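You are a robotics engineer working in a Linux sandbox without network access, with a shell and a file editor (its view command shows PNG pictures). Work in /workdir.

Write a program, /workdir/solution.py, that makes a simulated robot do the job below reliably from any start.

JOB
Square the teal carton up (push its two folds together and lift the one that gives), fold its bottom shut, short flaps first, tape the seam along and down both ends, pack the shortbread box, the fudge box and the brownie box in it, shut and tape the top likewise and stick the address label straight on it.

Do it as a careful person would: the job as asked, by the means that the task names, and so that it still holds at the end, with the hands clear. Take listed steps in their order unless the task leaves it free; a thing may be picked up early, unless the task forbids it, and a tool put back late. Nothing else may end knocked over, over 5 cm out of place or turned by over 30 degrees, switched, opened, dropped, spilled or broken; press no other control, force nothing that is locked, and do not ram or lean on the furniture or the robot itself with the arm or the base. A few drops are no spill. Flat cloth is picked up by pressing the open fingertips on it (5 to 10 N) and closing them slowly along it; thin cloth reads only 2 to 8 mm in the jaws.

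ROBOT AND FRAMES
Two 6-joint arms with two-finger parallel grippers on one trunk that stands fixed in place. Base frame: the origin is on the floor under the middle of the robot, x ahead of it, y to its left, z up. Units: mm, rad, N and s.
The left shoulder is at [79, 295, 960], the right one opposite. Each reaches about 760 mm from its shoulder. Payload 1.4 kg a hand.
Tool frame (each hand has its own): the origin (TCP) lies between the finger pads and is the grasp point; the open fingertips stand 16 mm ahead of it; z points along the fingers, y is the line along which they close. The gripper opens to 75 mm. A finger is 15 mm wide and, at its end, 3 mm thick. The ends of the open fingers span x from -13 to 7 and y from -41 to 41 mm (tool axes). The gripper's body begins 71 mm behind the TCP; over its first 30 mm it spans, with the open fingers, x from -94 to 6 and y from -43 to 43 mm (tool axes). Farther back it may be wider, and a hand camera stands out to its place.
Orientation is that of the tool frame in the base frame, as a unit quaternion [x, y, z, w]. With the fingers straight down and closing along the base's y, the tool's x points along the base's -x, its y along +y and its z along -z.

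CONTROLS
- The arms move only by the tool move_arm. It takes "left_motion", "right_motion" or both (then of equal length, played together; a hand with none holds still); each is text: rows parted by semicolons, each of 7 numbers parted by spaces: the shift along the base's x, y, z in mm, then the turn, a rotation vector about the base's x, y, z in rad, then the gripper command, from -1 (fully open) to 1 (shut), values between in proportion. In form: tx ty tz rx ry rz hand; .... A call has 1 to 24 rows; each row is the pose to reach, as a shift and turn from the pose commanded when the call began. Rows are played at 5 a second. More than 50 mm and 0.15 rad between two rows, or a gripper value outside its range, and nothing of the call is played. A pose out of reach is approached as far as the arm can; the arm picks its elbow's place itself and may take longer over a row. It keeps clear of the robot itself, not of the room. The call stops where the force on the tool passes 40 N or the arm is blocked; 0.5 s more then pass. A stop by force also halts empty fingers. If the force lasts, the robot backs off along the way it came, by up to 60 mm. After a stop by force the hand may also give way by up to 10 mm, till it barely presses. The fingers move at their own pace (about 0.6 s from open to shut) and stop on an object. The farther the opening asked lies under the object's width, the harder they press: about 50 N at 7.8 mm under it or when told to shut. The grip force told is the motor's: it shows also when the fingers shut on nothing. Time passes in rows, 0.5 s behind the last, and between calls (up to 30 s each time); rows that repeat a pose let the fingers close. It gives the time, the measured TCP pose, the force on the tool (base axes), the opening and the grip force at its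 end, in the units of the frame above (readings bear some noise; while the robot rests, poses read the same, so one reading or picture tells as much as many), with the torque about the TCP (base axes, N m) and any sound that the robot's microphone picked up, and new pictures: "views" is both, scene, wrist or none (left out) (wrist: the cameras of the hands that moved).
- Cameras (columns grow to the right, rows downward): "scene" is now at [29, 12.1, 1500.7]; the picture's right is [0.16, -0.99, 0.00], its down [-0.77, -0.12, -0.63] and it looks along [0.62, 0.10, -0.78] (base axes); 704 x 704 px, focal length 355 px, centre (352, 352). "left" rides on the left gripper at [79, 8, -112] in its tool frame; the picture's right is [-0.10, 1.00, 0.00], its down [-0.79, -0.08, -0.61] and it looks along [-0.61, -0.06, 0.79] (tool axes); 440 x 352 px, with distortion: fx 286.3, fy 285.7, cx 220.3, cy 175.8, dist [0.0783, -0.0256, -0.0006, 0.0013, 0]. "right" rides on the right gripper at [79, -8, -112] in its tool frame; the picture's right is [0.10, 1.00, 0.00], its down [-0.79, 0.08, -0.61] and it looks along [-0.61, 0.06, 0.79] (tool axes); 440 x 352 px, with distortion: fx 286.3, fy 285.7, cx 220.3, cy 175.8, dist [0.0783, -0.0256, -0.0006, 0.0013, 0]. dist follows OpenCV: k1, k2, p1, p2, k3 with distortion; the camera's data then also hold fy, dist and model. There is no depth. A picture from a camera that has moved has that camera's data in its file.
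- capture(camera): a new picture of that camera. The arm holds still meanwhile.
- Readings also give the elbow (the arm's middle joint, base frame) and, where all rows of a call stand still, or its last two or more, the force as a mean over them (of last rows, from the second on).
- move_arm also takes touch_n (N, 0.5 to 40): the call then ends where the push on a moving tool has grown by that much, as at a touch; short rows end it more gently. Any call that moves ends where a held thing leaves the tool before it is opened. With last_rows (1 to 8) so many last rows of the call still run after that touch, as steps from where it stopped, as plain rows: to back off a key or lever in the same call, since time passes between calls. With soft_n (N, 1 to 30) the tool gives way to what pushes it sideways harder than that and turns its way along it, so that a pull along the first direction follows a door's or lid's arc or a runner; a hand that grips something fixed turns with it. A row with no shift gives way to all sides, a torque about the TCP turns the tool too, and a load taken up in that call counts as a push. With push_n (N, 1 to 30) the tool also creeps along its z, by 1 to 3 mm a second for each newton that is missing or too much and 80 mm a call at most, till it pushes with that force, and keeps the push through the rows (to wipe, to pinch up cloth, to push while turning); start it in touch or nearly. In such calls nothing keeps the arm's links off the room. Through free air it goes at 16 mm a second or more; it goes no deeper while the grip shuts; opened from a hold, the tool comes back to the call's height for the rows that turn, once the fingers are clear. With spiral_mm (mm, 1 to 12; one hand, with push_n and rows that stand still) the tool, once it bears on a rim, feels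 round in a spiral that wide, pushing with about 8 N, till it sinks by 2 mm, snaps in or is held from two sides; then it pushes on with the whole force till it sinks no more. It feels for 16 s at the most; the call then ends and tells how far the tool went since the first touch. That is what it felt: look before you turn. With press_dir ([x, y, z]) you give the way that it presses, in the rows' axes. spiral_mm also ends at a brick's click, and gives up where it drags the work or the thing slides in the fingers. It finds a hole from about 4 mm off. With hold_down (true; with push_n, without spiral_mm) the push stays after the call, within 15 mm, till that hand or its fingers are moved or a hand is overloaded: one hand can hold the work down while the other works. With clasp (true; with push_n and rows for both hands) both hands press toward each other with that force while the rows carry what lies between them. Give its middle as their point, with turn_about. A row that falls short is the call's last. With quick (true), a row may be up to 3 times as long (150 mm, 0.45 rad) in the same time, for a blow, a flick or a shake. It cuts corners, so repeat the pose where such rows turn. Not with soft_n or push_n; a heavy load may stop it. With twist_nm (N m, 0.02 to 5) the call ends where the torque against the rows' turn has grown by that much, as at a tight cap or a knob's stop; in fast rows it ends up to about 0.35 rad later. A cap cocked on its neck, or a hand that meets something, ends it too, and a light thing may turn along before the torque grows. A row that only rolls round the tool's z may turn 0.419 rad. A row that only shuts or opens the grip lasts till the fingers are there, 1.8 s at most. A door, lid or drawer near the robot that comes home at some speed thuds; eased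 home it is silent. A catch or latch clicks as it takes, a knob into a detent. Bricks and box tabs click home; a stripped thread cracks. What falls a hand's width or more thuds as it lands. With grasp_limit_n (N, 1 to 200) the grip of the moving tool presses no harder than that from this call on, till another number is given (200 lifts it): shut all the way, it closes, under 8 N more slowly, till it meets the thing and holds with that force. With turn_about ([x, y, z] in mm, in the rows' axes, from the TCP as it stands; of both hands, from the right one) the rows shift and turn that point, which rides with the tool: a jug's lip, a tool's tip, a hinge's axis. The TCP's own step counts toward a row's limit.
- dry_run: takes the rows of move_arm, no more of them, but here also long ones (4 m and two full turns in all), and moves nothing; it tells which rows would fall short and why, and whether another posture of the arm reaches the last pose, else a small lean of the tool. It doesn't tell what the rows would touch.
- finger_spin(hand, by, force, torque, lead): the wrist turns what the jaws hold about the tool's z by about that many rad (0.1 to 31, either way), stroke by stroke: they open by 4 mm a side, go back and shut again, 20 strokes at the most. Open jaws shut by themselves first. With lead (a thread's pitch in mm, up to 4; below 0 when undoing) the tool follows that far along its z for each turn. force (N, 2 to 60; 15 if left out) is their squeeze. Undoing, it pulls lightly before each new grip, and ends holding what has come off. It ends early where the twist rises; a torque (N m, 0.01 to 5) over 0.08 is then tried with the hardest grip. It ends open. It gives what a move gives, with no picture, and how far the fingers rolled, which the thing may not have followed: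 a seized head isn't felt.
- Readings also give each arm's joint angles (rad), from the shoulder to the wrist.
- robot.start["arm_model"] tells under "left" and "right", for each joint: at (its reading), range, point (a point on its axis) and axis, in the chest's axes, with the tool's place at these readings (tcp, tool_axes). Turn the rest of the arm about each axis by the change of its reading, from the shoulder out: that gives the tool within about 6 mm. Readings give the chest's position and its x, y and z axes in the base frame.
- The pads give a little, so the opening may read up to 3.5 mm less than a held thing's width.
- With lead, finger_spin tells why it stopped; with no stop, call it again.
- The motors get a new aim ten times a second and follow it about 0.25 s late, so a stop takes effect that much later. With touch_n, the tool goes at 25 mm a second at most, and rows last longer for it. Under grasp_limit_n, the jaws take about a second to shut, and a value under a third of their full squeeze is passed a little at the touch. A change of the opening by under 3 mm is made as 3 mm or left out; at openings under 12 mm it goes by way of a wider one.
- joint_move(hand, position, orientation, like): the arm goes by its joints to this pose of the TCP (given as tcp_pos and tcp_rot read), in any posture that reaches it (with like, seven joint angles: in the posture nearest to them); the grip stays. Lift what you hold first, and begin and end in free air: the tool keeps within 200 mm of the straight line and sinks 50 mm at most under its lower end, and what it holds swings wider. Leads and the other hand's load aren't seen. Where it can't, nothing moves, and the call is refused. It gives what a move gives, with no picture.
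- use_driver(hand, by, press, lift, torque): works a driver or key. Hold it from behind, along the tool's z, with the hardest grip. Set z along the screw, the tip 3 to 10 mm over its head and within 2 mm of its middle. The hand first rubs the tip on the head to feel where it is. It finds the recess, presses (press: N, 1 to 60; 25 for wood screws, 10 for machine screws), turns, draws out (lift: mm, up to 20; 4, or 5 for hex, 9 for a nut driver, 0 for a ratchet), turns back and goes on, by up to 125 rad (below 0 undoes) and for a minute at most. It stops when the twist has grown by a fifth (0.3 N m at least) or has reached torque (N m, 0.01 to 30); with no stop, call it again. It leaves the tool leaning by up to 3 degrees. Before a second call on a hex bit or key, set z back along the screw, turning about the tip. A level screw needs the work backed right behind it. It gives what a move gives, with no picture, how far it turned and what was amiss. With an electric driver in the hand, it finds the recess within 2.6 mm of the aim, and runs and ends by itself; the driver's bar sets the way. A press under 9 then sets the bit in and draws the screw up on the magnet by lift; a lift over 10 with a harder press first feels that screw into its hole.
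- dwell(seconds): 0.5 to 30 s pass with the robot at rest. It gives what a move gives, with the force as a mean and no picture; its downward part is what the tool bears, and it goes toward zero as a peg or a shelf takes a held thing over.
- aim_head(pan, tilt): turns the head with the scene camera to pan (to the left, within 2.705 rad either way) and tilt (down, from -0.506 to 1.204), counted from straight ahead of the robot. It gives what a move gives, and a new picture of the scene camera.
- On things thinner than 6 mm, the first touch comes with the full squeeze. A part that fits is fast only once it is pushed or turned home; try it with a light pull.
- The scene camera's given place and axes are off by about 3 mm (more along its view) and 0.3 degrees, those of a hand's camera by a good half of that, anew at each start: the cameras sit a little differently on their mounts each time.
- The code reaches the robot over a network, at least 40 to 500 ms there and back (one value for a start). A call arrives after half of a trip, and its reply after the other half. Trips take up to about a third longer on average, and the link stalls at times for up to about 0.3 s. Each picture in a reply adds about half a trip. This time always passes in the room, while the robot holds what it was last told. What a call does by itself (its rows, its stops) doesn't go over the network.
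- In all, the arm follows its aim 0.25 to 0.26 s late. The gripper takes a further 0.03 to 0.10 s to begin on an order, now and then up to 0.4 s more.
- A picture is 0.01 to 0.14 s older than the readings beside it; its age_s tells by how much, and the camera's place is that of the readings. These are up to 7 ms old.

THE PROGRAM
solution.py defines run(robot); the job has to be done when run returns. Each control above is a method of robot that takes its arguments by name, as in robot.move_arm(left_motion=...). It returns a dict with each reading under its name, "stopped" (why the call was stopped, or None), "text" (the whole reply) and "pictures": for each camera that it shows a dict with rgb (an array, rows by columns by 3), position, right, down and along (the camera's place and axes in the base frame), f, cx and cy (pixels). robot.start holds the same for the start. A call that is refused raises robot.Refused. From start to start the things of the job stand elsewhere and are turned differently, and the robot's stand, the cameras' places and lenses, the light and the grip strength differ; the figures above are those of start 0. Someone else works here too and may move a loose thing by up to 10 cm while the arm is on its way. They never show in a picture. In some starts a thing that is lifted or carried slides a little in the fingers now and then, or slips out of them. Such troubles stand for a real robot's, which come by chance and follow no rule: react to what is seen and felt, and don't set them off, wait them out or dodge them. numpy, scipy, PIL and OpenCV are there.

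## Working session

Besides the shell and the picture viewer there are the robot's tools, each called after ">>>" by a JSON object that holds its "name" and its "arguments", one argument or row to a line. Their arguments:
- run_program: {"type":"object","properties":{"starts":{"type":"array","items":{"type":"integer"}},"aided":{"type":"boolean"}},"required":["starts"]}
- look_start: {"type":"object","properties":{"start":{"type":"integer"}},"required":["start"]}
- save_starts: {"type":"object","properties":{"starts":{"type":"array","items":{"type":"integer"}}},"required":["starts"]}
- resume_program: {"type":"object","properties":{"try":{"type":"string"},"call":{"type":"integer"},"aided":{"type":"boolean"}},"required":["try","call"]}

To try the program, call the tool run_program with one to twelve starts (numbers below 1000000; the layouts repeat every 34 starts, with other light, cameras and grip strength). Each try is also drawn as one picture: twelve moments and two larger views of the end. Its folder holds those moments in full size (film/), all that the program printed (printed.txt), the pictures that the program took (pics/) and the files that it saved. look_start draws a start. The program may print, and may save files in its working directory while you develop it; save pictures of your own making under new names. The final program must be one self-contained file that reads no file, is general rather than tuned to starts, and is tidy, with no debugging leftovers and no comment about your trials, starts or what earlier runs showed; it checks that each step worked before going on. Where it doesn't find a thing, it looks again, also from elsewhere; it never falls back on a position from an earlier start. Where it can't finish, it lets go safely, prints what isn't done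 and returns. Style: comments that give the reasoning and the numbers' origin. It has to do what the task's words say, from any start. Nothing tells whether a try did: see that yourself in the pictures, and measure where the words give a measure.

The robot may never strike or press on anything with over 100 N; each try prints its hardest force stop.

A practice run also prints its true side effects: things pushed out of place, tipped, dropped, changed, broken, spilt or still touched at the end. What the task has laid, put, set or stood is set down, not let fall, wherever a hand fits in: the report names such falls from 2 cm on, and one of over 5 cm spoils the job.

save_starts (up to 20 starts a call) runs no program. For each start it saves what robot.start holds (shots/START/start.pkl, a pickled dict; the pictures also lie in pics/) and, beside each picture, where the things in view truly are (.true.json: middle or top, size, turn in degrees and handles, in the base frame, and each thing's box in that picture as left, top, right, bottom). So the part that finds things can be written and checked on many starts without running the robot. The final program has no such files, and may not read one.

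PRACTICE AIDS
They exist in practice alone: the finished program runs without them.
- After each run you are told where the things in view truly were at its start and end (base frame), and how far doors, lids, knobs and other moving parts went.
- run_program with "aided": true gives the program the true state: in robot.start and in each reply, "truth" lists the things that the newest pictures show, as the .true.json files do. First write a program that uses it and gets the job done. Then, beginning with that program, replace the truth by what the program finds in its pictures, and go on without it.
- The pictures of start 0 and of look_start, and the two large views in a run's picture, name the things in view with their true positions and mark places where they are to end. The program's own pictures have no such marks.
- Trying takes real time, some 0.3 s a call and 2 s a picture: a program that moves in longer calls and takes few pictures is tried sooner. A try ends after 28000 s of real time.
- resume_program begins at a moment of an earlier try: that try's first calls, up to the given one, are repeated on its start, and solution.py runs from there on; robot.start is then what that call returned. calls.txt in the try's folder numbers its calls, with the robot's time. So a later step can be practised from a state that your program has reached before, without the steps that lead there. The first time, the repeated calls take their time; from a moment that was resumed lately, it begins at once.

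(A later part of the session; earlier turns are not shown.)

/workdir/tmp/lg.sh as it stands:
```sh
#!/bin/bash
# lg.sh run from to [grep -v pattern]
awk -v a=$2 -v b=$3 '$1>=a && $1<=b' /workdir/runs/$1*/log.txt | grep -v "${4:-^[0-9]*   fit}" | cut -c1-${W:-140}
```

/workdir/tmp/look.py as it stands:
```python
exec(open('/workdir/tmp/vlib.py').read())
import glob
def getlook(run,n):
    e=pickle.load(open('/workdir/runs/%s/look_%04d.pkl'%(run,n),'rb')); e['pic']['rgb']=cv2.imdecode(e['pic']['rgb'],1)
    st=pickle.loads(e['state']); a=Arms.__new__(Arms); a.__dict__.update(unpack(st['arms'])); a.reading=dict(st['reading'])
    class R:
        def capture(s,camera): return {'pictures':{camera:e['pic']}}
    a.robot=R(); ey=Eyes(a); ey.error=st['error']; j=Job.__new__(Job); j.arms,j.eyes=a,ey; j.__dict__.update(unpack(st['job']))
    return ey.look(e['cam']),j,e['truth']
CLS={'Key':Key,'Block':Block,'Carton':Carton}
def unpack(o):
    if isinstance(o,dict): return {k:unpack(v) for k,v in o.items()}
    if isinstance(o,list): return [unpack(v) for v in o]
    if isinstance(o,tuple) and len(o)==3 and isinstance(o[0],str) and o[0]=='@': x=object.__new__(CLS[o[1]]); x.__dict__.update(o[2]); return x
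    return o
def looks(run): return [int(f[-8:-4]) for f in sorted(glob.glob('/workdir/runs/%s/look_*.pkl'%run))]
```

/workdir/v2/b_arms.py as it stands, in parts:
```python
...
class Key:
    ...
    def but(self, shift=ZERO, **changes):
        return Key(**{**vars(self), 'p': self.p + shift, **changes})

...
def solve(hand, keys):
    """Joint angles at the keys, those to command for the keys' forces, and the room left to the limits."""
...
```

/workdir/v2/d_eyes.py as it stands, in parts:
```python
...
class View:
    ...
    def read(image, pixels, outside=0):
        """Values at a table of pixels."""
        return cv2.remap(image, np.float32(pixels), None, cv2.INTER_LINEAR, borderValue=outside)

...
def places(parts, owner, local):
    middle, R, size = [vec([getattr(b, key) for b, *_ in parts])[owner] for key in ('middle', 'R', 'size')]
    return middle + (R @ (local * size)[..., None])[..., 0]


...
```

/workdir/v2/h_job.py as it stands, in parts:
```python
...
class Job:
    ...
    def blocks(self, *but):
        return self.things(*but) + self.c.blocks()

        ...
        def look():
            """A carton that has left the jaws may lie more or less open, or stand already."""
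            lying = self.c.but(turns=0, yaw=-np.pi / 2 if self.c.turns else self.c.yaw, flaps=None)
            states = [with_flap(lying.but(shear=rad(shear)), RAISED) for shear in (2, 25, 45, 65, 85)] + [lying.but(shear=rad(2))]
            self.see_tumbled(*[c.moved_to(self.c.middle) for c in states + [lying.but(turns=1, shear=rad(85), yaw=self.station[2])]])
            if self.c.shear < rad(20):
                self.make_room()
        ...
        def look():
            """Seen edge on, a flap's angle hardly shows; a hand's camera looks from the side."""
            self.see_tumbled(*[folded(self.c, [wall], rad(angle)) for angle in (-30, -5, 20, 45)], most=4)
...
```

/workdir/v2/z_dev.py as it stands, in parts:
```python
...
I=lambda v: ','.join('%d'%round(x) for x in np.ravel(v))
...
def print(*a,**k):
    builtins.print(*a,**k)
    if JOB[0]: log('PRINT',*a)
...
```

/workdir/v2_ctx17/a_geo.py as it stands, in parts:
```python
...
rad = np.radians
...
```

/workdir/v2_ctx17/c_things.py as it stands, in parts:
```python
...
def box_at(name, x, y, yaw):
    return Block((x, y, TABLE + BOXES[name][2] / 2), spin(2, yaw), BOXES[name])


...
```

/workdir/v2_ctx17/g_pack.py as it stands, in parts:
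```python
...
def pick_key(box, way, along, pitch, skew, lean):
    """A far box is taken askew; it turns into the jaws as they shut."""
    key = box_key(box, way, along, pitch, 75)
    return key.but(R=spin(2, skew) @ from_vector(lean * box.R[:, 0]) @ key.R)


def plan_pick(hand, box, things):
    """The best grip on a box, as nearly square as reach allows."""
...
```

```bash
cd /workdir; export OMP_NUM_THREADS=1; W=140 tmp/lg.sh 106_start80 135 176 'carton [0-9]\|  fit\|   right goal'; cat > tmp/w8.py <<'E'
exec(open('/workdir/tmp/look.py').read())
v,j,T=getlook('106_start80',134); print({k:I([*p[:2],np.degrees(p[2])]) for k,p in j.places.items()},I(j.c.middle),j.edge)
box=box_at('brownie box',687,-240,rad(85)); way,v,m=plan_pick('right',box,j.blocks('brownie box')); print(way,v,I(m))
g=pick_key(box,way,*v)
for up in (0,35,50): q,_,room=solve('right',[g.but(up*Z)]); print(up,I(np.degrees(q)),room)
print(I(g.p),I(j.arms.goal['right'].p))
E
python3 tmp/w8.py; for s in 36 67 69 71 94; do grep -h -B7 'box is not in the jaws' runs/106_start$s/log.txt | grep -v '  fit\|carton [0-9]' | cut -c1-110 | grep 'plan_relay\|again\|hold' ; echo; done
```

```text
135    ! stopped in row 23 (right hand): the force on the tool passed its limit at 52 N (the readings are from after the stop); the commande
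135 PRINT trying again: stopped in row 23 (right hand): the force on the tool passed its limit at 52 N (the readings are from after the stop
135 LET_GO
156 locate brownie box 664,-183,85 true 680,-171,758,-94,0
156 RELAY brownie box
156    plan_relay (-17, 'right', -1, [-9.87, -0.8, -0.38, -0.06], '384,183,758')
158 again right brownie box 672,-180,85 true 680,-171,758,-94,0
160   hold brownie box 52.1
161   hold brownie box 52.1
164   hold brownie box 51.1
166 again right brownie box 385,183,2 true 386,187,758,-177,0
169 SLIDE_FLAT
176 ===== 2 square the carton up 472.8
176 SWING
176 PRY_FLAP
176    plan_pry 34,23,19,24,32,80,20,16,25,23
{'tray': '559,259,1', 'label': '527,17,-13', 'shortbread box': '407,46,160', 'fudge box': '428,114,-5', 'tape gun': '462,-517,43'} 483,-266,746 344.0
-1 [-17.53  -0.87  -0.38  -0.08] 2,5,27,125,32,31
0 -2,81,30,39,42,-55 [0.05]
35 -2,79,27,44,42,-55 [0.02]
50 -2,79,24,47,42,-55 [0.]
689,-223,753 623,-254,897
108    plan_relay (54, 'right', -1, [-13.24, -0.7, -0.38, 0.08], '298,-410,758')
112 again right brownie box 591,-71,91 true 575,-62,758,-87,0
114   hold brownie box 55.9
114 PRINT trying again: the brownie box is not in the jaws

85   hold tape gun 21.9
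88    plan_relay (43, 'right', 1, [-13.14, -0.7, -0.38, -0.08], '542,-472,758')
90 again right brownie box 559,3,-86 true 557,11,758,-85,0
92   hold brownie box 55.8
92 PRINT trying again: the brownie box is not in the jaws
99    plan_relay (41, 'right', -1, [-18.0, -0.59, -0.38, 0.08], '542,-472,758')
104 again right brownie box 558,5,81 true 555,12,758,-98,0
106   hold brownie box 57.0
106 PRINT trying again: the brownie box is not in the jaws

117    plan_relay (-20, 'right', 1, [-11.28, -0.7, -0.38, -0.08], '334,195,758')
119 again right brownie box 588,-63,-88 true 587,-56,758,94,0
121   hold brownie box 56.3
121 PRINT trying again: the brownie box is not in the jaws
127    plan_relay (-18, 'right', -1, [-12.63, -0.63, -0.36, 0.08], '334,195,758')
129 again right brownie box 589,-63,81 true 588,-57,758,82,0
131   hold brownie box 56.7
131 PRINT trying again: the brownie box is not in the jaws

122 again left fudge box 374,59,-14 true 385,54,756,-15,0
124    plan_relay (40, 'right', 1, [-7.91, -0.59, -0.38, 0.08], '236,-524,758')
126 again right brownie box 553,-162,-90 true 560,-170,758,-90,0
128   hold brownie box 55.9
128 PRINT trying again: the brownie box is not in the jaws

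119   hold tape gun 21.8
122    plan_relay (60, 'right', 1, [-15.95, -0.74, -0.38, 0.08], '290,-390,758')
124 again right brownie box 608,-45,-84 true 602,-61,758,-80,0
126   hold brownie box 0.0
126 PRINT trying again: the brownie box is not in the jaws
```

```bash
cd /workdir; ls; wc -l v2/*.py; ls runs | tail -15
```

```text
__pycache__
pics
runs
shots
solution.py
src
start0
tmp
v2
v2_ctx14
v2_ctx17
v2_old
   196 v2/a_geo.py
   351 v2/b_arms.py
    37 v2/c1.py
   138 v2/c_things.py
   427 v2/d_eyes.py
   344 v2/e_steps.py
   253 v2/f_tape.py
   125 v2/g_pack.py
   848 v2/h_job.py
    15 v2/i_run.py
     5 v2/r1.py
    17 v2/r2.py
     6 v2/r3.py
    11 v2/r4.py
    20 v2/r5.py
    12 v2/r6.py
    12 v2/r7.py
    20 v2/r8.py
    15 v2/r9.py
    83 v2/x_dev.py
   130 v2/y1.py
    90 v2/y2.py
   130 v2/z_dev.py
  3285 total
106_start77
106_start80
106_start94
107_start50
108_start67
109_start67
110_start107
111_start57
112_start69
113_start36
114_start36
115_start71
116_start71
117_start77
118_start77
```

```bash
cd /workdir; cat v2/h_job.py
```

```text
# ----------------------------------------------------------------- the job

# At rest the hands are out to the sides, and the scene camera sees the whole table.
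REST = {hand: Key(*forward(hand, vec(1.15 * SIDE[hand], -0.1, 1.7, 1.1, 0, 0))) for hand in HANDS}
UNKNOWN = Block((600, 0, TABLE + 45), np.eye(3), (800, 1600, 90))  # whatever may lie on the table


class Job:
    def __init__(self, robot):
        self.arms = Arms(robot)
        self.eyes = Eyes(self.arms)
        self.edge = self.c = self.station = self.gun_home = self.gun_work = None
        self.keep_clear = []  # where no box may lie
        self.places = {}  # x, y and yaw of what lies on the table
        self.packed = {}  # toward which end of the carton each box lies
        self.carried = {}  # for a hand that has lifted a box or the gun: its name and the grip's key

    # ---- moving about

    def things(self, *but):
        return [leaflets(self.edge)] + [b for name, place in self.places.items() if name not in but for b in solid(name, place)]

    def blocks(self, *but):
        return self.things(*but) + self.c.blocks()

    def park(self, *hands, blocks=()):
        goals = {hand: REST[hand] for hand in hands or HANDS if norm(self.arms.goal[hand].p - REST[hand].p) > 1}
        if goals:
            travel(self.arms, self.blocks() + list(blocks), **goals)
        for hand in set(goals) & set(self.arms.stopped):
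            self.arms.resume(hand)

    def reach(self, blocks=None, held=None, **goals):
        """Take hands to their keys, with the other one at rest."""
        for hand in set(HANDS) - set(goals):
            self.park(hand)
        travel(self.arms, blocks or self.blocks(), held, **goals)
        self.arms.settle(*goals)

    def put_back(self, hand):
        """What is in the jaws is set down where it was taken."""
        name, grip = self.carried[hand]
        held = gun_held() if name == 'tape gun' else box_held(box_at(name, *self.places[name]), grip)
        travel(self.arms, self.blocks(name), {hand: held}, **{hand: grip.but(70 * Z)})
        self.arms.move(10, **{hand: [grip.but(10 * Z), grip, grip.but(weight=0)]})
        free = grip.but(weight=0, width=min(75, self.arms.opening(hand) + 26))
        del self.carried[hand]
        self.arms.move(20, **{hand: [free] * 3 + [free.but(90 * Z)]})

    def let_go(self):
        """What is still in the jaws is put back; empty hands relax, open and draw back by the first way that is free."""
        arms = self.arms
        for hand in HANDS:
            for _ in range(3):
                with suppress(Trouble):
                    if hand in self.carried:
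                        arms.move(**{hand: [arms.goal[hand].but(width=0)] * 7})
                        if arms.opening(hand) < 15:
                            del self.carried[hand]
                        else:
                            self.put_back(hand)
            if hand in self.carried:
                raise Trouble('the %s could not be put back' % self.carried[hand][0])
            if norm(arms.goal[hand].p - REST[hand].p) > 1:
                key = Key(*arms.pose(hand), min(75, arms.opening(hand) + 25))
                try:
                    arms.move(12, **{hand: [key] * 3})
                except Trouble:  # where the robot aims now is in doubt
                    arms.restart(hand, key.width)
                    arms.resume(hand)
                for way in [part * unit(way) for part in (60, 30) for way in (Z / 2 - key.R[:, 2], Z, -key.R[:, 2], X + Z)]:
                    with suppress(Trouble):
                        arms.move(12, **{hand: key.but(way)})
                        break

    def attempt(self, step, *args, look=None, tries=4):
        """A step that went wrong is begun anew, after a fresh look."""
        for turn in range(tries):
            try:
                if turn:
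                    self.let_go()
                    (look or self.see_carton)()
                return step(*args)
            except Trouble as trouble:
                if turn == tries - 1:
                    raise
                print('trying again:', trouble)

    def hold(self, hand, width, what):
        """Check that the jaws have shut on something so thick; the pads give by up to 3.5 mm."""
        if not max(width - 6, 1) < self.arms.opening(hand) < width + 3:
            raise Trouble('the %s is not in the jaws' % what)

    # ---- looking

    def look_at(self, x, y, height, distance, avoid=(), blocks=()):
        at, blocks = vec(x, y, TABLE + height), self.blocks() + [UNKNOWN, *blocks]
        hand, key = plan_look(at, distance, blocks, self.c.blocks() if self.c.turns and height < 100 else [], avoid)
        self.reach(blocks, **{hand: key})
        return self.eyes.look(hand)

    def locate(self, name):
        """The scene camera suggests where a thing lies, and a hand's camera confirms it; else that one searches the table.

        Glare may wash a thing out or fake one, so a doubtful sight counts only if one from elsewhere agrees.
        """
        model, _, height, size, _, turn = LOOKS[name]
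        last = [(self.places.pop(name), 0.5)] if name in self.places else []
        self.park(blocks=[UNKNOWN])
        guesses, sights = find(self.eyes.look(), name, self.edge)[:3] + last, []
        sweep = [(self.edge + x, y) for y in (150, -100, -350, -550) for x in (100, 280)]
        while len(sights) < 16 and (guesses or sweep):
            guesses = [g for g in guesses if sum(norm((place - g[0])[:2]) < 30 for place, *_ in sights) < (3 if g[1] > 0.4 else 1)]
            guesses.sort(key=lambda g: g[1])
            if guesses and (guesses[-1][1] > 0.35 or len(sweep) in (0, 8) and not sights):
                guess = guesses.pop()[0]
                earlier = [sight for sight in sights if norm((sight[0] - guess)[:2]) < 30]
                view = self.look_at(*guess[:2], height, 200 + 1.2 * size, [eye for *_, eye in earlier])
                place, share = fit(view, model, guess, 30, turn if name in BOXES else 0.3)
                share *= view.coverage(model(*place))
                if name == 'tape gun' and view.coverage(handle_parts(*place)) > 0.5:  # the round roll fits at any yaw
                    share = min(share, 0.3 + fit(view, handle_parts, place, 8, 0.05)[1])
                agreeing = [(good, other) for other, good, _ in earlier if min(good, share) > 0.4 and norm((other - place)[:2]) < 8]
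                if share > 0.7 or agreeing:
                    self.places[name] = max(agreeing + [(share, place)], key=lambda sight: sight[0])[1]
                    return
                sights.append((place if share > 0.4 else guess, share, view.eye))
                guesses += [(place, share)] * bool(share > 0.4)
            elif sweep:
                view = self.look_at(*sweep.pop(0), height, 330)
            else:
                break
            guesses += find(view, name, self.edge)[:1]
        place, share, _ = max(sights, key=lambda sight: sight[1], default=(None, 0, None))
        if share < 0.45:
            raise Trouble('the %s was not found' % name)
        self.places[name] = place

    def look_again(self, hand, name, span=20, turn=0.15):
        """From just before the grip, where the arm's errors are nearly those of the grip itself."""
        model, view = handle_parts if name == 'tape gun' else LOOKS[name][0], self.eyes.look(hand)
        place, share = fit(view, model, self.places[name], span, turn)
        # Glare may wash out most of a thing, but the rest would hardly fit just there by chance.
        if share < (0.25 if norm((place - self.places[name])[:2]) < 12 else 0.45):
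            raise Trouble('the %s has moved' % name)
        self.places[name] = place

    def watch(self, view):
        """Someone else may move a loose thing: one that shows better elsewhere is located anew, and a box put out of the way."""
        for name in [name for name in (*BOXES, 'tape gun') if name in self.places]:
            model, here = LOOKS[name][0], self.places[name]
            there, share = fit(view, model, here, 110, 0.5)
            if norm((there - here)[:2]) > 20 and share * view.coverage(model(*there)) > max(0.3, fit(view, model, here, 10, 0.1)[1] + 0.2):
                self.places[name] = there
                self.locate(name)
                if name in BOXES:
                    self.clear_away(name, self.keep_clear)
                else:
                    self.gun_to_work()
                self.park()
                return True
        return False

    def see_carton(self, *states):
        """Find the carton near where it should be, in the one of these states that fits best."""
        states = states or [self.c]
        self.park(blocks=[b for c in states for b in c.blocks()])
        view = self.eyes.look()
        for span, turn in ((30, 0.2), (140, 0.7)):
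            c, share = likeliest(view, states, span, turn)
            if share > 0.65:
                break
        if share < 0.5:
            self.c = states[0]
            raise Trouble('the carton does not look as it should')
        self.c = c
        return self.see_carton() if self.watch(view) else view

    def carton_unmoved(self):
        seen, share = fit_carton(self.eyes.look(), self.c, 12, 0.05)
        if share < 0.4 or norm(seen.middle - self.c.middle) > 10:
            raise Trouble('the carton has moved')

    def find_flat(self):
        travel(self.arms, [UNKNOWN], **REST)
        view = self.eyes.look()
        self.edge = table_edge(view)
        found = find(view, 'carton', self.edge)
        if not found or found[0][1] < 0.5:
            raise Trouble('the flat carton was not found')
        self.c = flat_at(*found[0][0])
        return view

    def calibrate(self, views, blocks, near):
        """The hands are read up to 6 degrees off; their cameras' views of the flat carton tell by how much."""
        for hand in HANDS:
            for key in calibration_keys(hand, self.c, blocks, near):
                self.reach(blocks, **{hand: key})
                views.append(self.eyes.look(hand))
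        self.park(blocks=blocks)
        self.carton_unmoved()
        self.c, shares = self.eyes.calibrate(views, self.c)
        views[1:] = [view for view, share in zip(views[1:], shares[1:]) if share > 0.3]
        if min(sum(view.camera == hand for view in views) for hand in HANDS) < 3:
            raise Trouble('the hands\' cameras disagree')

    def survey(self):
        self.arms.robot.aim_head(pan=-0.1, tilt=1.0)
        views = [self.find_flat()]
        self.calibrate(views, self.things() + [UNKNOWN], False)
        for place, _ in find(views[0], 'tray', self.edge)[:1]:
            self.places['tray'] = place
        for name in ('label', *BOXES, 'tape gun'):
            self.locate(name)
        self.calibrate(views, self.blocks(), True)
        self.see_carton()
        self.choose_station(-np.inf)
        self.gun_work = work_place(self.places['tape gun'], self.station, [leaflets(self.edge)] + disc((*self.station[:2], TABLE), 150, 400))
        self.choose_station(self.gun_work[1])

    def choose_station(self, gun_y):
        """The standing carton keeps off the leaflet, the label's feeder and the gun's nose.

        Where that brings it nearer to the robot it also goes to the right, so that the gun passes the robot's body.
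        """
        x = min(max(self.edge + 145, STATION[0]), self.edge + DEPTH - 144)
        feeder = solid('label', self.places['label'])[0]
        for y in np.linspace(STATION[1] - 2 * max(0, STATION[0] - x), -190, 9):  # the left hand reaches no farther
            if Carton(0, 0, best_yaw(x, y), 3, np.pi / 2).moved_to(vec(x, y)).gap(feeder) > 45:
                break
        y = max(y, gun_y + 300)
        self.station = vec(x, y, best_yaw(x, y))

    # ---- making room

    def slide(self, hand, keys, force):
        """Press on a thing and draw it along, till the joints' readings show that the hand has gone the whole way."""
        arms, down = self.arms, -force * Z
        arms.move(8, **{hand: [keys[0], keys[0].but(force=down)]})
        goal = arms.pose(hand)[0] + keys[-1].p - keys[0].p
        pull = 0.5 * force * unit(keys[-1].p - keys[0].p)  # card on the table rubs with about half of the load
        arms.move(8, **{hand: [key.but(force=down + pull) for key in keys[1:]]})
        for _ in range(4):
            miss = (goal - arms.pose(hand)[0]) * (1, 1, 0)
            if norm(miss) < 6 or miss @ pull < 0:
                break
            pull = pull + 0.06 * miss + 0.6 * unit(miss)
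            arms.move(8, **{hand: [keys[-1].but(force=down + pull)] * 2})
        key = keys[-1].but(-miss)
        arms.move(12, **{hand: [key.but(force=down), key, key.but(40 * Z)]})

    def flat_stages(self, to):
        start, end = [vec(*c.middle[:2], c.yaw) for c in (self.c, to)]
        return [flat_at(*place) for place in np.linspace(start, end, 5)]

    def slide_flat(self, to):
        stages = self.flat_stages(to)
        hand, keys, _ = plan_press([c.middle for c in stages], [c.yaw - self.c.yaw for c in stages], 75, self.things(), [(-1.2, 1.2)])
        self.reach(**{hand: keys[0].but(40 * Z + self.c.rise[2] * Z)})
        self.carton_unmoved()
        self.slide(hand, keys, 7)
        self.see_carton(to.but(flaps=self.c.flaps))

    def draw_nearer(self, name):
        """A box beyond the jaws' reach is raked toward the robot."""
        hand, v, _ = plan_rake(box_at(name, *self.places[name]), self.things(name))
        self.reach(**{hand: rake_keys(box_at(name, *self.places[name]), *v)[0]})
        self.look_again(hand, name)
        self.arms.move(6, **{hand: rake_keys(box_at(name, *self.places[name]), *v)[1:]})
        self.places[name] -= 40 * X
        self.locate(name)

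    def grab(self, hand, name, grip_of):
        """Take a box with 15 N, which doesn't dent it, and lift it just clear of the others."""
        self.reach(**{hand: grip_of(box_at(name, *self.places[name])).but(50 * Z)})
        self.look_again(hand, name)
        grip = grip_of(box_at(name, *self.places[name]))
        self.arms.move(10, **{hand: [grip.but(40 * Z), grip]})
        self.arms.move(options=dict(grasp_limit_n=15), **{hand: [grip.but(width=0)] * 7})
        self.hold(hand, BOXES[name][1], name)
        self.carried[hand] = [name, grip.but(width=0, weight=1.0)]
        self.arms.move(12, **{hand: grip.but(40 * Z, width=0, weight=1.0)})
        self.hold(hand, BOXES[name][1], name)

    def relay(self, name, keep_clear):
        """Put a box out of the way, if possible where the right hand can take it for packing."""
        blocks, corner = self.blocks(name), (self.edge, self.places['tape gun'][1] - 40)
        plan = plan_relay(box_at(name, *self.places[name]), name, blocks, corner, keep_clear)
        if not plan:
            return self.draw_nearer(name)
        _, hand, way, v, spot = plan
        self.grab(hand, name, lambda box: pick_key(box, way, *v))
        put = box_key(spot, way, *v[:2]).but(weight=1.0)
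< truncated lines 296-548 >
... in HANDS:
            self.bend_to(wall, rad(20))
        self.attempt(lambda: (self.centre(2), self.fold_short()))
        self.attempt(self.centre)
        self.bend_long()

    def bend_long(self):
        """The long flaps have to lean in so far that the open jaws can straddle both."""
        for wall in long_walls(self.c)[::-1]:
            self.bend_to(wall, rad(36))

    # ---- taping

    def grip_gun(self, key):
        self.arms.move(15, right=[key.but(up * Z, width=48, weight=0) for up in (50, 0)])
        self.arms.jaws('right', 0, grasp_limit_n=200)
        self.hold('right', HANDLE.size[1], 'tape gun')
        if self.gun_home is None:
            self.gun_home = self.places['tape gun']

    def pivot_gun(self, to):
        self.reach(right=plan_pivot(self.places['tape gun'], to, self.blocks('tape gun'))[0][0].but(70 * Z, width=48))
        before = self.places['tape gun']
        self.look_again('right', 'tape gun')
        # The handle's ends hardly show from here, so only what is seen across it counts.
        along = heading(before[2])
        self.places['tape gun'] -= ((self.places['tape gun'] - before) @ along) * along
        keys = plan_pivot(self.places['tape gun'], to, self.blocks('tape gun'))[0]
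        self.grip_gun(keys[0])
        self.arms.move(20, right=keys)
        self.arms.jaws('right', 48)
        self.arms.move(right=keys[-1].but(80 * Z, width=48))
        self.places['tape gun'] = to

    def move_gun(self, to):
        for name in BOXES:
            if name in self.places and self.meets(name, self.gun_room(to)):
                self.clear_away(name, self.keep_clear + self.gun_room(to))
        self.attempt(self.pivot_gun, to, look=lambda: self.locate('tape gun'))

    def gun_to_work(self):
        if self.gun_work is not None and norm((self.places['tape gun'] - self.gun_work) / (25, 25, 0.2)) > 1:
            self.move_gun(self.gun_work)

    def take_gun(self):
        self.gun_to_work()
        self.reach(right=gun_key(*gun_at(*self.places['tape gun'])).but(80 * Z, width=48, weight=0))
        self.look_again('right', 'tape gun')
        key = gun_key(*gun_at(*self.places['tape gun']))
        self.grip_gun(key)
        self.carried['right'] = ['tape gun', key]
        self.arms.move(18, right=[key.but(weight=2.5)] + [key.but(up * Z) for up in (10, 20, 100)])
        travel(self.arms, self.blocks('tape gun'), {'right': gun_held()}, right=tape_key(self.c, vec(-WALL - 50, 0, -LEG), rad(80)))
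        self.hold('right', HANDLE.size[1], 'tape gun')

    def shut_long(self):
        """The left hand's two fingertips straddle both long flaps, press them down and keep them there."""
        arms, things = self.arms, self.things('tape gun')
        travel(arms, self.blocks('tape gun'), left=plan_seam(self.c, things)[0].but(40 * Z, force=ZERO))
        arms.settle('left')
        seen, share = fit_carton(self.eyes.look('left'), self.c, 15, 0.05)
        if share > 0.6:
            self.c = seen
        if np.ptp(long_edges(self.c)) > 66:
            raise Trouble('the long flaps stand too far apart')
        keys = plan_seam(self.c, things)
        arms.move(10, left=keys[0].but(28 * Z, force=ZERO))
        arms.settle('left')
        arms.move(10, left=keys[0].but(force=ZERO))
        arms.move(8, left=keys)
        view, sunk = self.eyes.look(), keys[-1].p[2] - arms.pose('left')[0][2]
        seen, share = fit_carton(view, folded(self.c, WALLS, np.pi / 2), 25, 0.1)
        if share < 0.45 or abs(sunk - 5) > 12 or stands_up(view, seen) > 0.6:
            raise Trouble('the long flaps are not shut')
        self.c = seen

    def run_tape(self):
        """Up the right end, along the seam and down the left end; the roller's touches tell where the faces are.

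        Tells whether the tape was heard to unroll on all three, and the roller kept to its way.
        """
        arms, c, things = self.arms, self.c, self.things('tape gun')
        roller, first, press = Roller(arms, c), rad(85), -5 * Z
        for push in (3.5, 4.5, 5.5):
            for gap in (15, 6):
                roller.go(-WALL - gap, -LEG, first, free='xz')
            roller.go(-WALL, -LEG, first, push * X, 'z')
            start = roller.place()[0]
            roller.go(start, -25, first, push * X, 'z')
            roller.go(start, -2, first, push * X)
            if roller.has_heard('rip'):
                break
            roller.go(-WALL - 15, -2, first)
        else:
            raise Trouble('the tape does not stick')
        # It is lifted round the corner, since pressing on that would push the carton away.
        roller.go(start - 1, -2, first)
        for x, z, force in ((0, 18, ZERO), (16, 18, ZERO), (16, ROLLER, press / 2), (16, ROLLER, press)):
            roller.go(start + x, z, first + x / 460, force, 'x')
        for x, pitch in ((-75, 95), (-45, 105)):
            roller.go(x, ROLLER, rad(pitch), press, 'x')
        # The tape holds the flaps now; the left hand makes way, and steadies the carton against the tape's pull.
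        off = arms.goal['left'].but(force=ZERO)
        roller.insist(8, left=[off, off.but(30 * Z)])
        steady = plan_steady(c, things)[0]
        off = steady.but(force=ZERO)
        travel(arms, things + c.blocks(), left=off.but(25 * Z))
        roller.insist(6, left=[off, steady])
        end, roller.skew = start + 2 * WALL, gun_skew(c)
        for x, pitch in ((0, rad(118)), (40, rad(132)), (75, LAST_PITCH)):
            roller.go(x, ROLLER, pitch, press, 'x')
        top = roller.place()[2] - ROLLER
        roller.go(end - 24, ROLLER, LAST_PITCH, press)
        good = roller.has_heard('rip') and abs(top) < 10 and abs(roller.place()[1]) < 12
        for x, z, free in ((-22, 15, 'x'), (4, 15, 'xz'), (4, -10, 'xz')):
            roller.go(end + x, top + z, LAST_PITCH, free=free)
        for z in (-10, -18, -26):
            roller.go(end, top + z, LAST_PITCH, -2.5 * X, 'z')
            wall = roller.place()[0]
            roller.go(wall, top + z, LAST_PITCH, -4 * X, 'z')
            if roller.place()[2] < top - 2:
                break
            roller.go(end + 4, top + z, LAST_PITCH)  # it has climbed onto the lid
        end = wall
        for z in (-30, 2 - LEG):
            roller.go(end, top + z, LAST_PITCH, -4 * X)
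        good = good and roller.has_heard('rip') and not roller.has_heard('snap') and roller.place()[2] < top + 15 - LEG
        # Tipping the gun back brings its blade onto the tape.
        for pitch in rad([138, 130, 122, 114, 106]):
            roller.go(end, top + 2 - LEG, pitch, -4 * X)
            if roller.has_heard('snap'):
                break
        # The gun goes back over the carton, as far as the arm reaches, before the left hand lets go.
        back = next((x for x in range(-200, 0, 40) if solve('right', [tape_key(c, vec(x, 0, 70), rad(80))])[2][0] > 0.1), 0)
        with suppress(Trouble):
            roller.go(end + 10, -LEG, pitch + rad(8))
            roller.go(WALL + 40, -LEG, pitch + rad(8))
            roller.go(WALL + 40, 60, rad(110), step=15)
            roller.go(back, 70, rad(80), step=25)
            roller.insist(35, left=[off, off.but(30 * Z)])
            self.park('left')
        self.let_go()
        return good

    def tape(self):
        """A strip that doesn't both feel and look right gets a second one over it."""
        def look():
            self.see_carton(self.c, *[folded(self.c, long_walls(self.c), rad(angle)) for angle in (48, 90)])
            self.locate('tape gun')

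        def strip():
            self.bend_long()
            self.take_gun()
            self.shut_long()
            return self.run_tape(), taped(self.see_carton(), self.c)
        if not all(self.attempt(strip, look=look)) and not any(self.attempt(strip, look=look)):
            raise Trouble('the tape does not lie well')

    def put_gun_back(self):
        self.gun_work = None
        self.move_gun(self.gun_home)

    # ---- turning over and packing

    def see_tumbled(self, *states, most=3):
        """Lying and standing, the carton has nearly the same outline; a second view from elsewhere tells them apart."""
        self.park(blocks=[b for c in states for b in c.blocks()])
        view = self.eyes.look()
        for span, turn in ((90, 0.5), (190, 0.9)):
            fits = sorted([fit_carton(view, c, span, turn) for c in states], key=lambda fitted: -fitted[1])[:most]
            if fits[0][1] > 0.6:
                break
        side = self.look_at(*fits[0][0].middle[:2], 110, 380, [view.eye], [b for c, _ in fits for b in c.blocks()])
        self.c = max(fits, key=lambda fitted: fitted[1] + fit_carton(side, fitted[0], 12, 0.05)[1])[0]
        self.see_carton()

    def lay_down(self, to):
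        arms, keys = self.arms, plan_lay_down(self.c, to, self.things())[0]
        self.reach(**{hand: k[0] for hand, k in keys.items()})
        self.carton_unmoved()
        arms.move(8, **{hand: k[1:3] for hand, k in keys.items()})
        self.c = to
        arms.move(5, **{hand: k[3:7] for hand, k in keys.items()})
        arms.wait(1.5)
        if norm(arms.pose('left')[0] - arms.pose('right')[0]) < LONG - 15:
            raise Trouble('the carton slipped from between the hands')
        arms.move(4, **{hand: k[7] for hand, k in keys.items()})
        arms.move(8, **{hand: k[8:] for hand, k in keys.items()})

    def quarter_turn(self):
        c, (x, y, yaw) = self.c, self.station
        # It is laid with its open end toward the robot, where a hand gets at the upper flap, and well beside the label's feeder.
        feeder = solid('label', self.places['label'])[0].corners()[:, 1].min()
        lying = c.but(turns=2, yaw=-np.pi / 2).moved_to(vec(x + 10, min(y + 15, feeder - LONG / 2 - 40)))
        upright = c.but(turns=3, yaw=yaw).moved_to(self.station)
        if c.turns == 2:
            hand, keys, margin, _ = plan_upright(c, upright, self.things())
            if margin.min() > 5 or norm(c.middle - lying.middle) < 25 and abs(c.yaw - lying.yaw) < 0.2:
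                return self.stand_upright(upright, hand, keys)
        return c.turns == 3 or self.lay_down(lying)

    def stand_upright(self, to, hand, keys):
        self.grip_flap(hand, keys)
        self.arms.move(15, **{hand: keys[3:10]})
        self.c = to
        self.hold(hand, CARD, 'flap')
        self.arms.move(6, **{hand: keys[10]})
        self.arms.move(15, **{hand: keys[11:12] * 2 + keys[12:]})

    def turn_over(self):
        def look():
            self.see_tumbled(*[self.c.but(turns=turns).moved_to(self.c.middle) for turns in range(max(1, self.c.turns - 1), 4)])
        for _ in range(6):
            self.attempt(self.quarter_turn, look=look)
            look()
            if self.c.turns == 3:
                return
        raise Trouble('the carton did not turn over')

    def pack_box(self, name):
        arms, c = self.arms, self.c
        ends = [-self.packed['fudge box']] if name == 'brownie box' else [1, -1]
        for _ in range(4):
            box = box_at(name, *self.places[name])
            (take, end), v, margin = plan_pack(c, box, name, ends, self.things(name))
            if margin.min() > 5:
                break
            self.relay(name, disc(c.middle, 150, 400))
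        self.grab('right', name, lambda box: pack_grip(box, name, take, *v))
        keys = [k.but(weight=1.0) for k in pack_keys(c, name, end, *v)]
        travel(arms, self.blocks(name), {'right': box_held(box, pack_grip(box, name, take, *v))}, right=keys[0])
        arms.settle('right')
        self.hold('right', box.size[1], name)
        arms.move(10, right=keys[1:])
        if arms.pose('right')[0][2] > keys[-1].p[2] + 12:
            arms.move(10, right=keys[-2::-1])
            raise Trouble('the %s did not go down in the carton' % name)
        keys = [k.but(weight=0, width=box.size[1] + 7) for k in keys[::-1]]
        self.carried.clear()
        arms.move(12, right=keys[:1] * 4 + keys[1:])
        del self.places[name]
        self.packed[name] = end
        self.see_carton()

    def pack(self):
        self.attempt(self.centre)
        for name in BOXES:
            self.attempt(self.pack_box, name, look=lambda: (self.see_carton(), self.locate(name)))

    # ---- labelling

    def take_label(self):
        self.locate('label')
        label = label_at(*self.places['label'])
        side, dip, _ = plan_label(label, self.c, self.things('label') + solid('label', self.places['label'])[:1])
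        key = pinch_key(label, side, dip)
        self.reach(left=key.but(-40 * key.R[:, 2]))
        self.arms.move(8, left=key)
        self.arms.jaws('left', 0, grasp_limit_n=200)
        self.arms.move(6, left=peel_keys(label, key))
        return side

    def lay_label(self):
        side = self.take_label()
        keys = lay_keys(self.c, side, LAYING)
        self.reach(held={'left': vec([[0, 0, z, 25] for z in (25, 60)])}, left=keys[0])
        self.arms.move(5, left=keys[1:])
        keys = [k.but(width=10) for k in lay_keys(self.c, side, ((78, 8), (100, 10), (120, 50)))]
        self.arms.move(5, left=keys[:1] * 3 + keys[1:])
        return self.see_label()

    def see_label(self):
        """Where the label lies on the lid."""
        view, aim = self.see_carton(), label_place(self.c)

        def label(x, y, yaw):
            return Block((x, y, aim.middle[2]), spin(2, yaw), aim.size)
        for _ in range(2):
            place, share = fit(view, lambda *v: [(label(*v), 'white', '')], vec(*aim.middle[:2], self.c.yaw), 40, 0.5)
            if share > 0.65:  # the shiny tape alone fits up to a half
                return label(*place)
            view = self.look_at(*aim.middle[:2], aim.middle[2] - TABLE, 260, [view.eye])
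        raise Trouble('the label is not on the carton')

    def stick_label(self):
        label = self.attempt(self.lay_label)
        points = [label.at(x, 0, 0) for x in (30, 0, -30)]
        hand, keys, _ = plan_press(points, [0] * 3, 26, self.things(), [(self.c.yaw - 0.3, self.c.yaw + 0.3)], ['left'])
        self.reach(**{hand: keys[0].but(30 * Z)})
        for key in keys:
            self.arms.move(8, **{hand: [key.but(15 * Z), key, key.but(force=-6 * Z), key.but(force=-6 * Z), key, key.but(15 * Z)]})
        askew = abs(np.degrees(azimuth(self.see_label().R[:, 0]) - self.c.yaw))
        self.park()
        if askew > 8:
            raise Trouble('the label sticks askew by %d degrees' % askew)

    def steps(self):
        return [('look the table over', lambda: self.attempt(self.survey, look=self.find_flat, tries=3)), ('make room', self.make_room), ('square the carton up', self.square),
                ('fold the bottom', self.fold), ('tape the bottom', self.tape), ('turn the carton over', self.turn_over),
                ('pack the boxes', self.pack), ('fold the top', self.fold), ('tape the top', self.tape),
                ('put the tape gun back', self.put_gun_back), ('stick the label on', self.stick_label)]
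```

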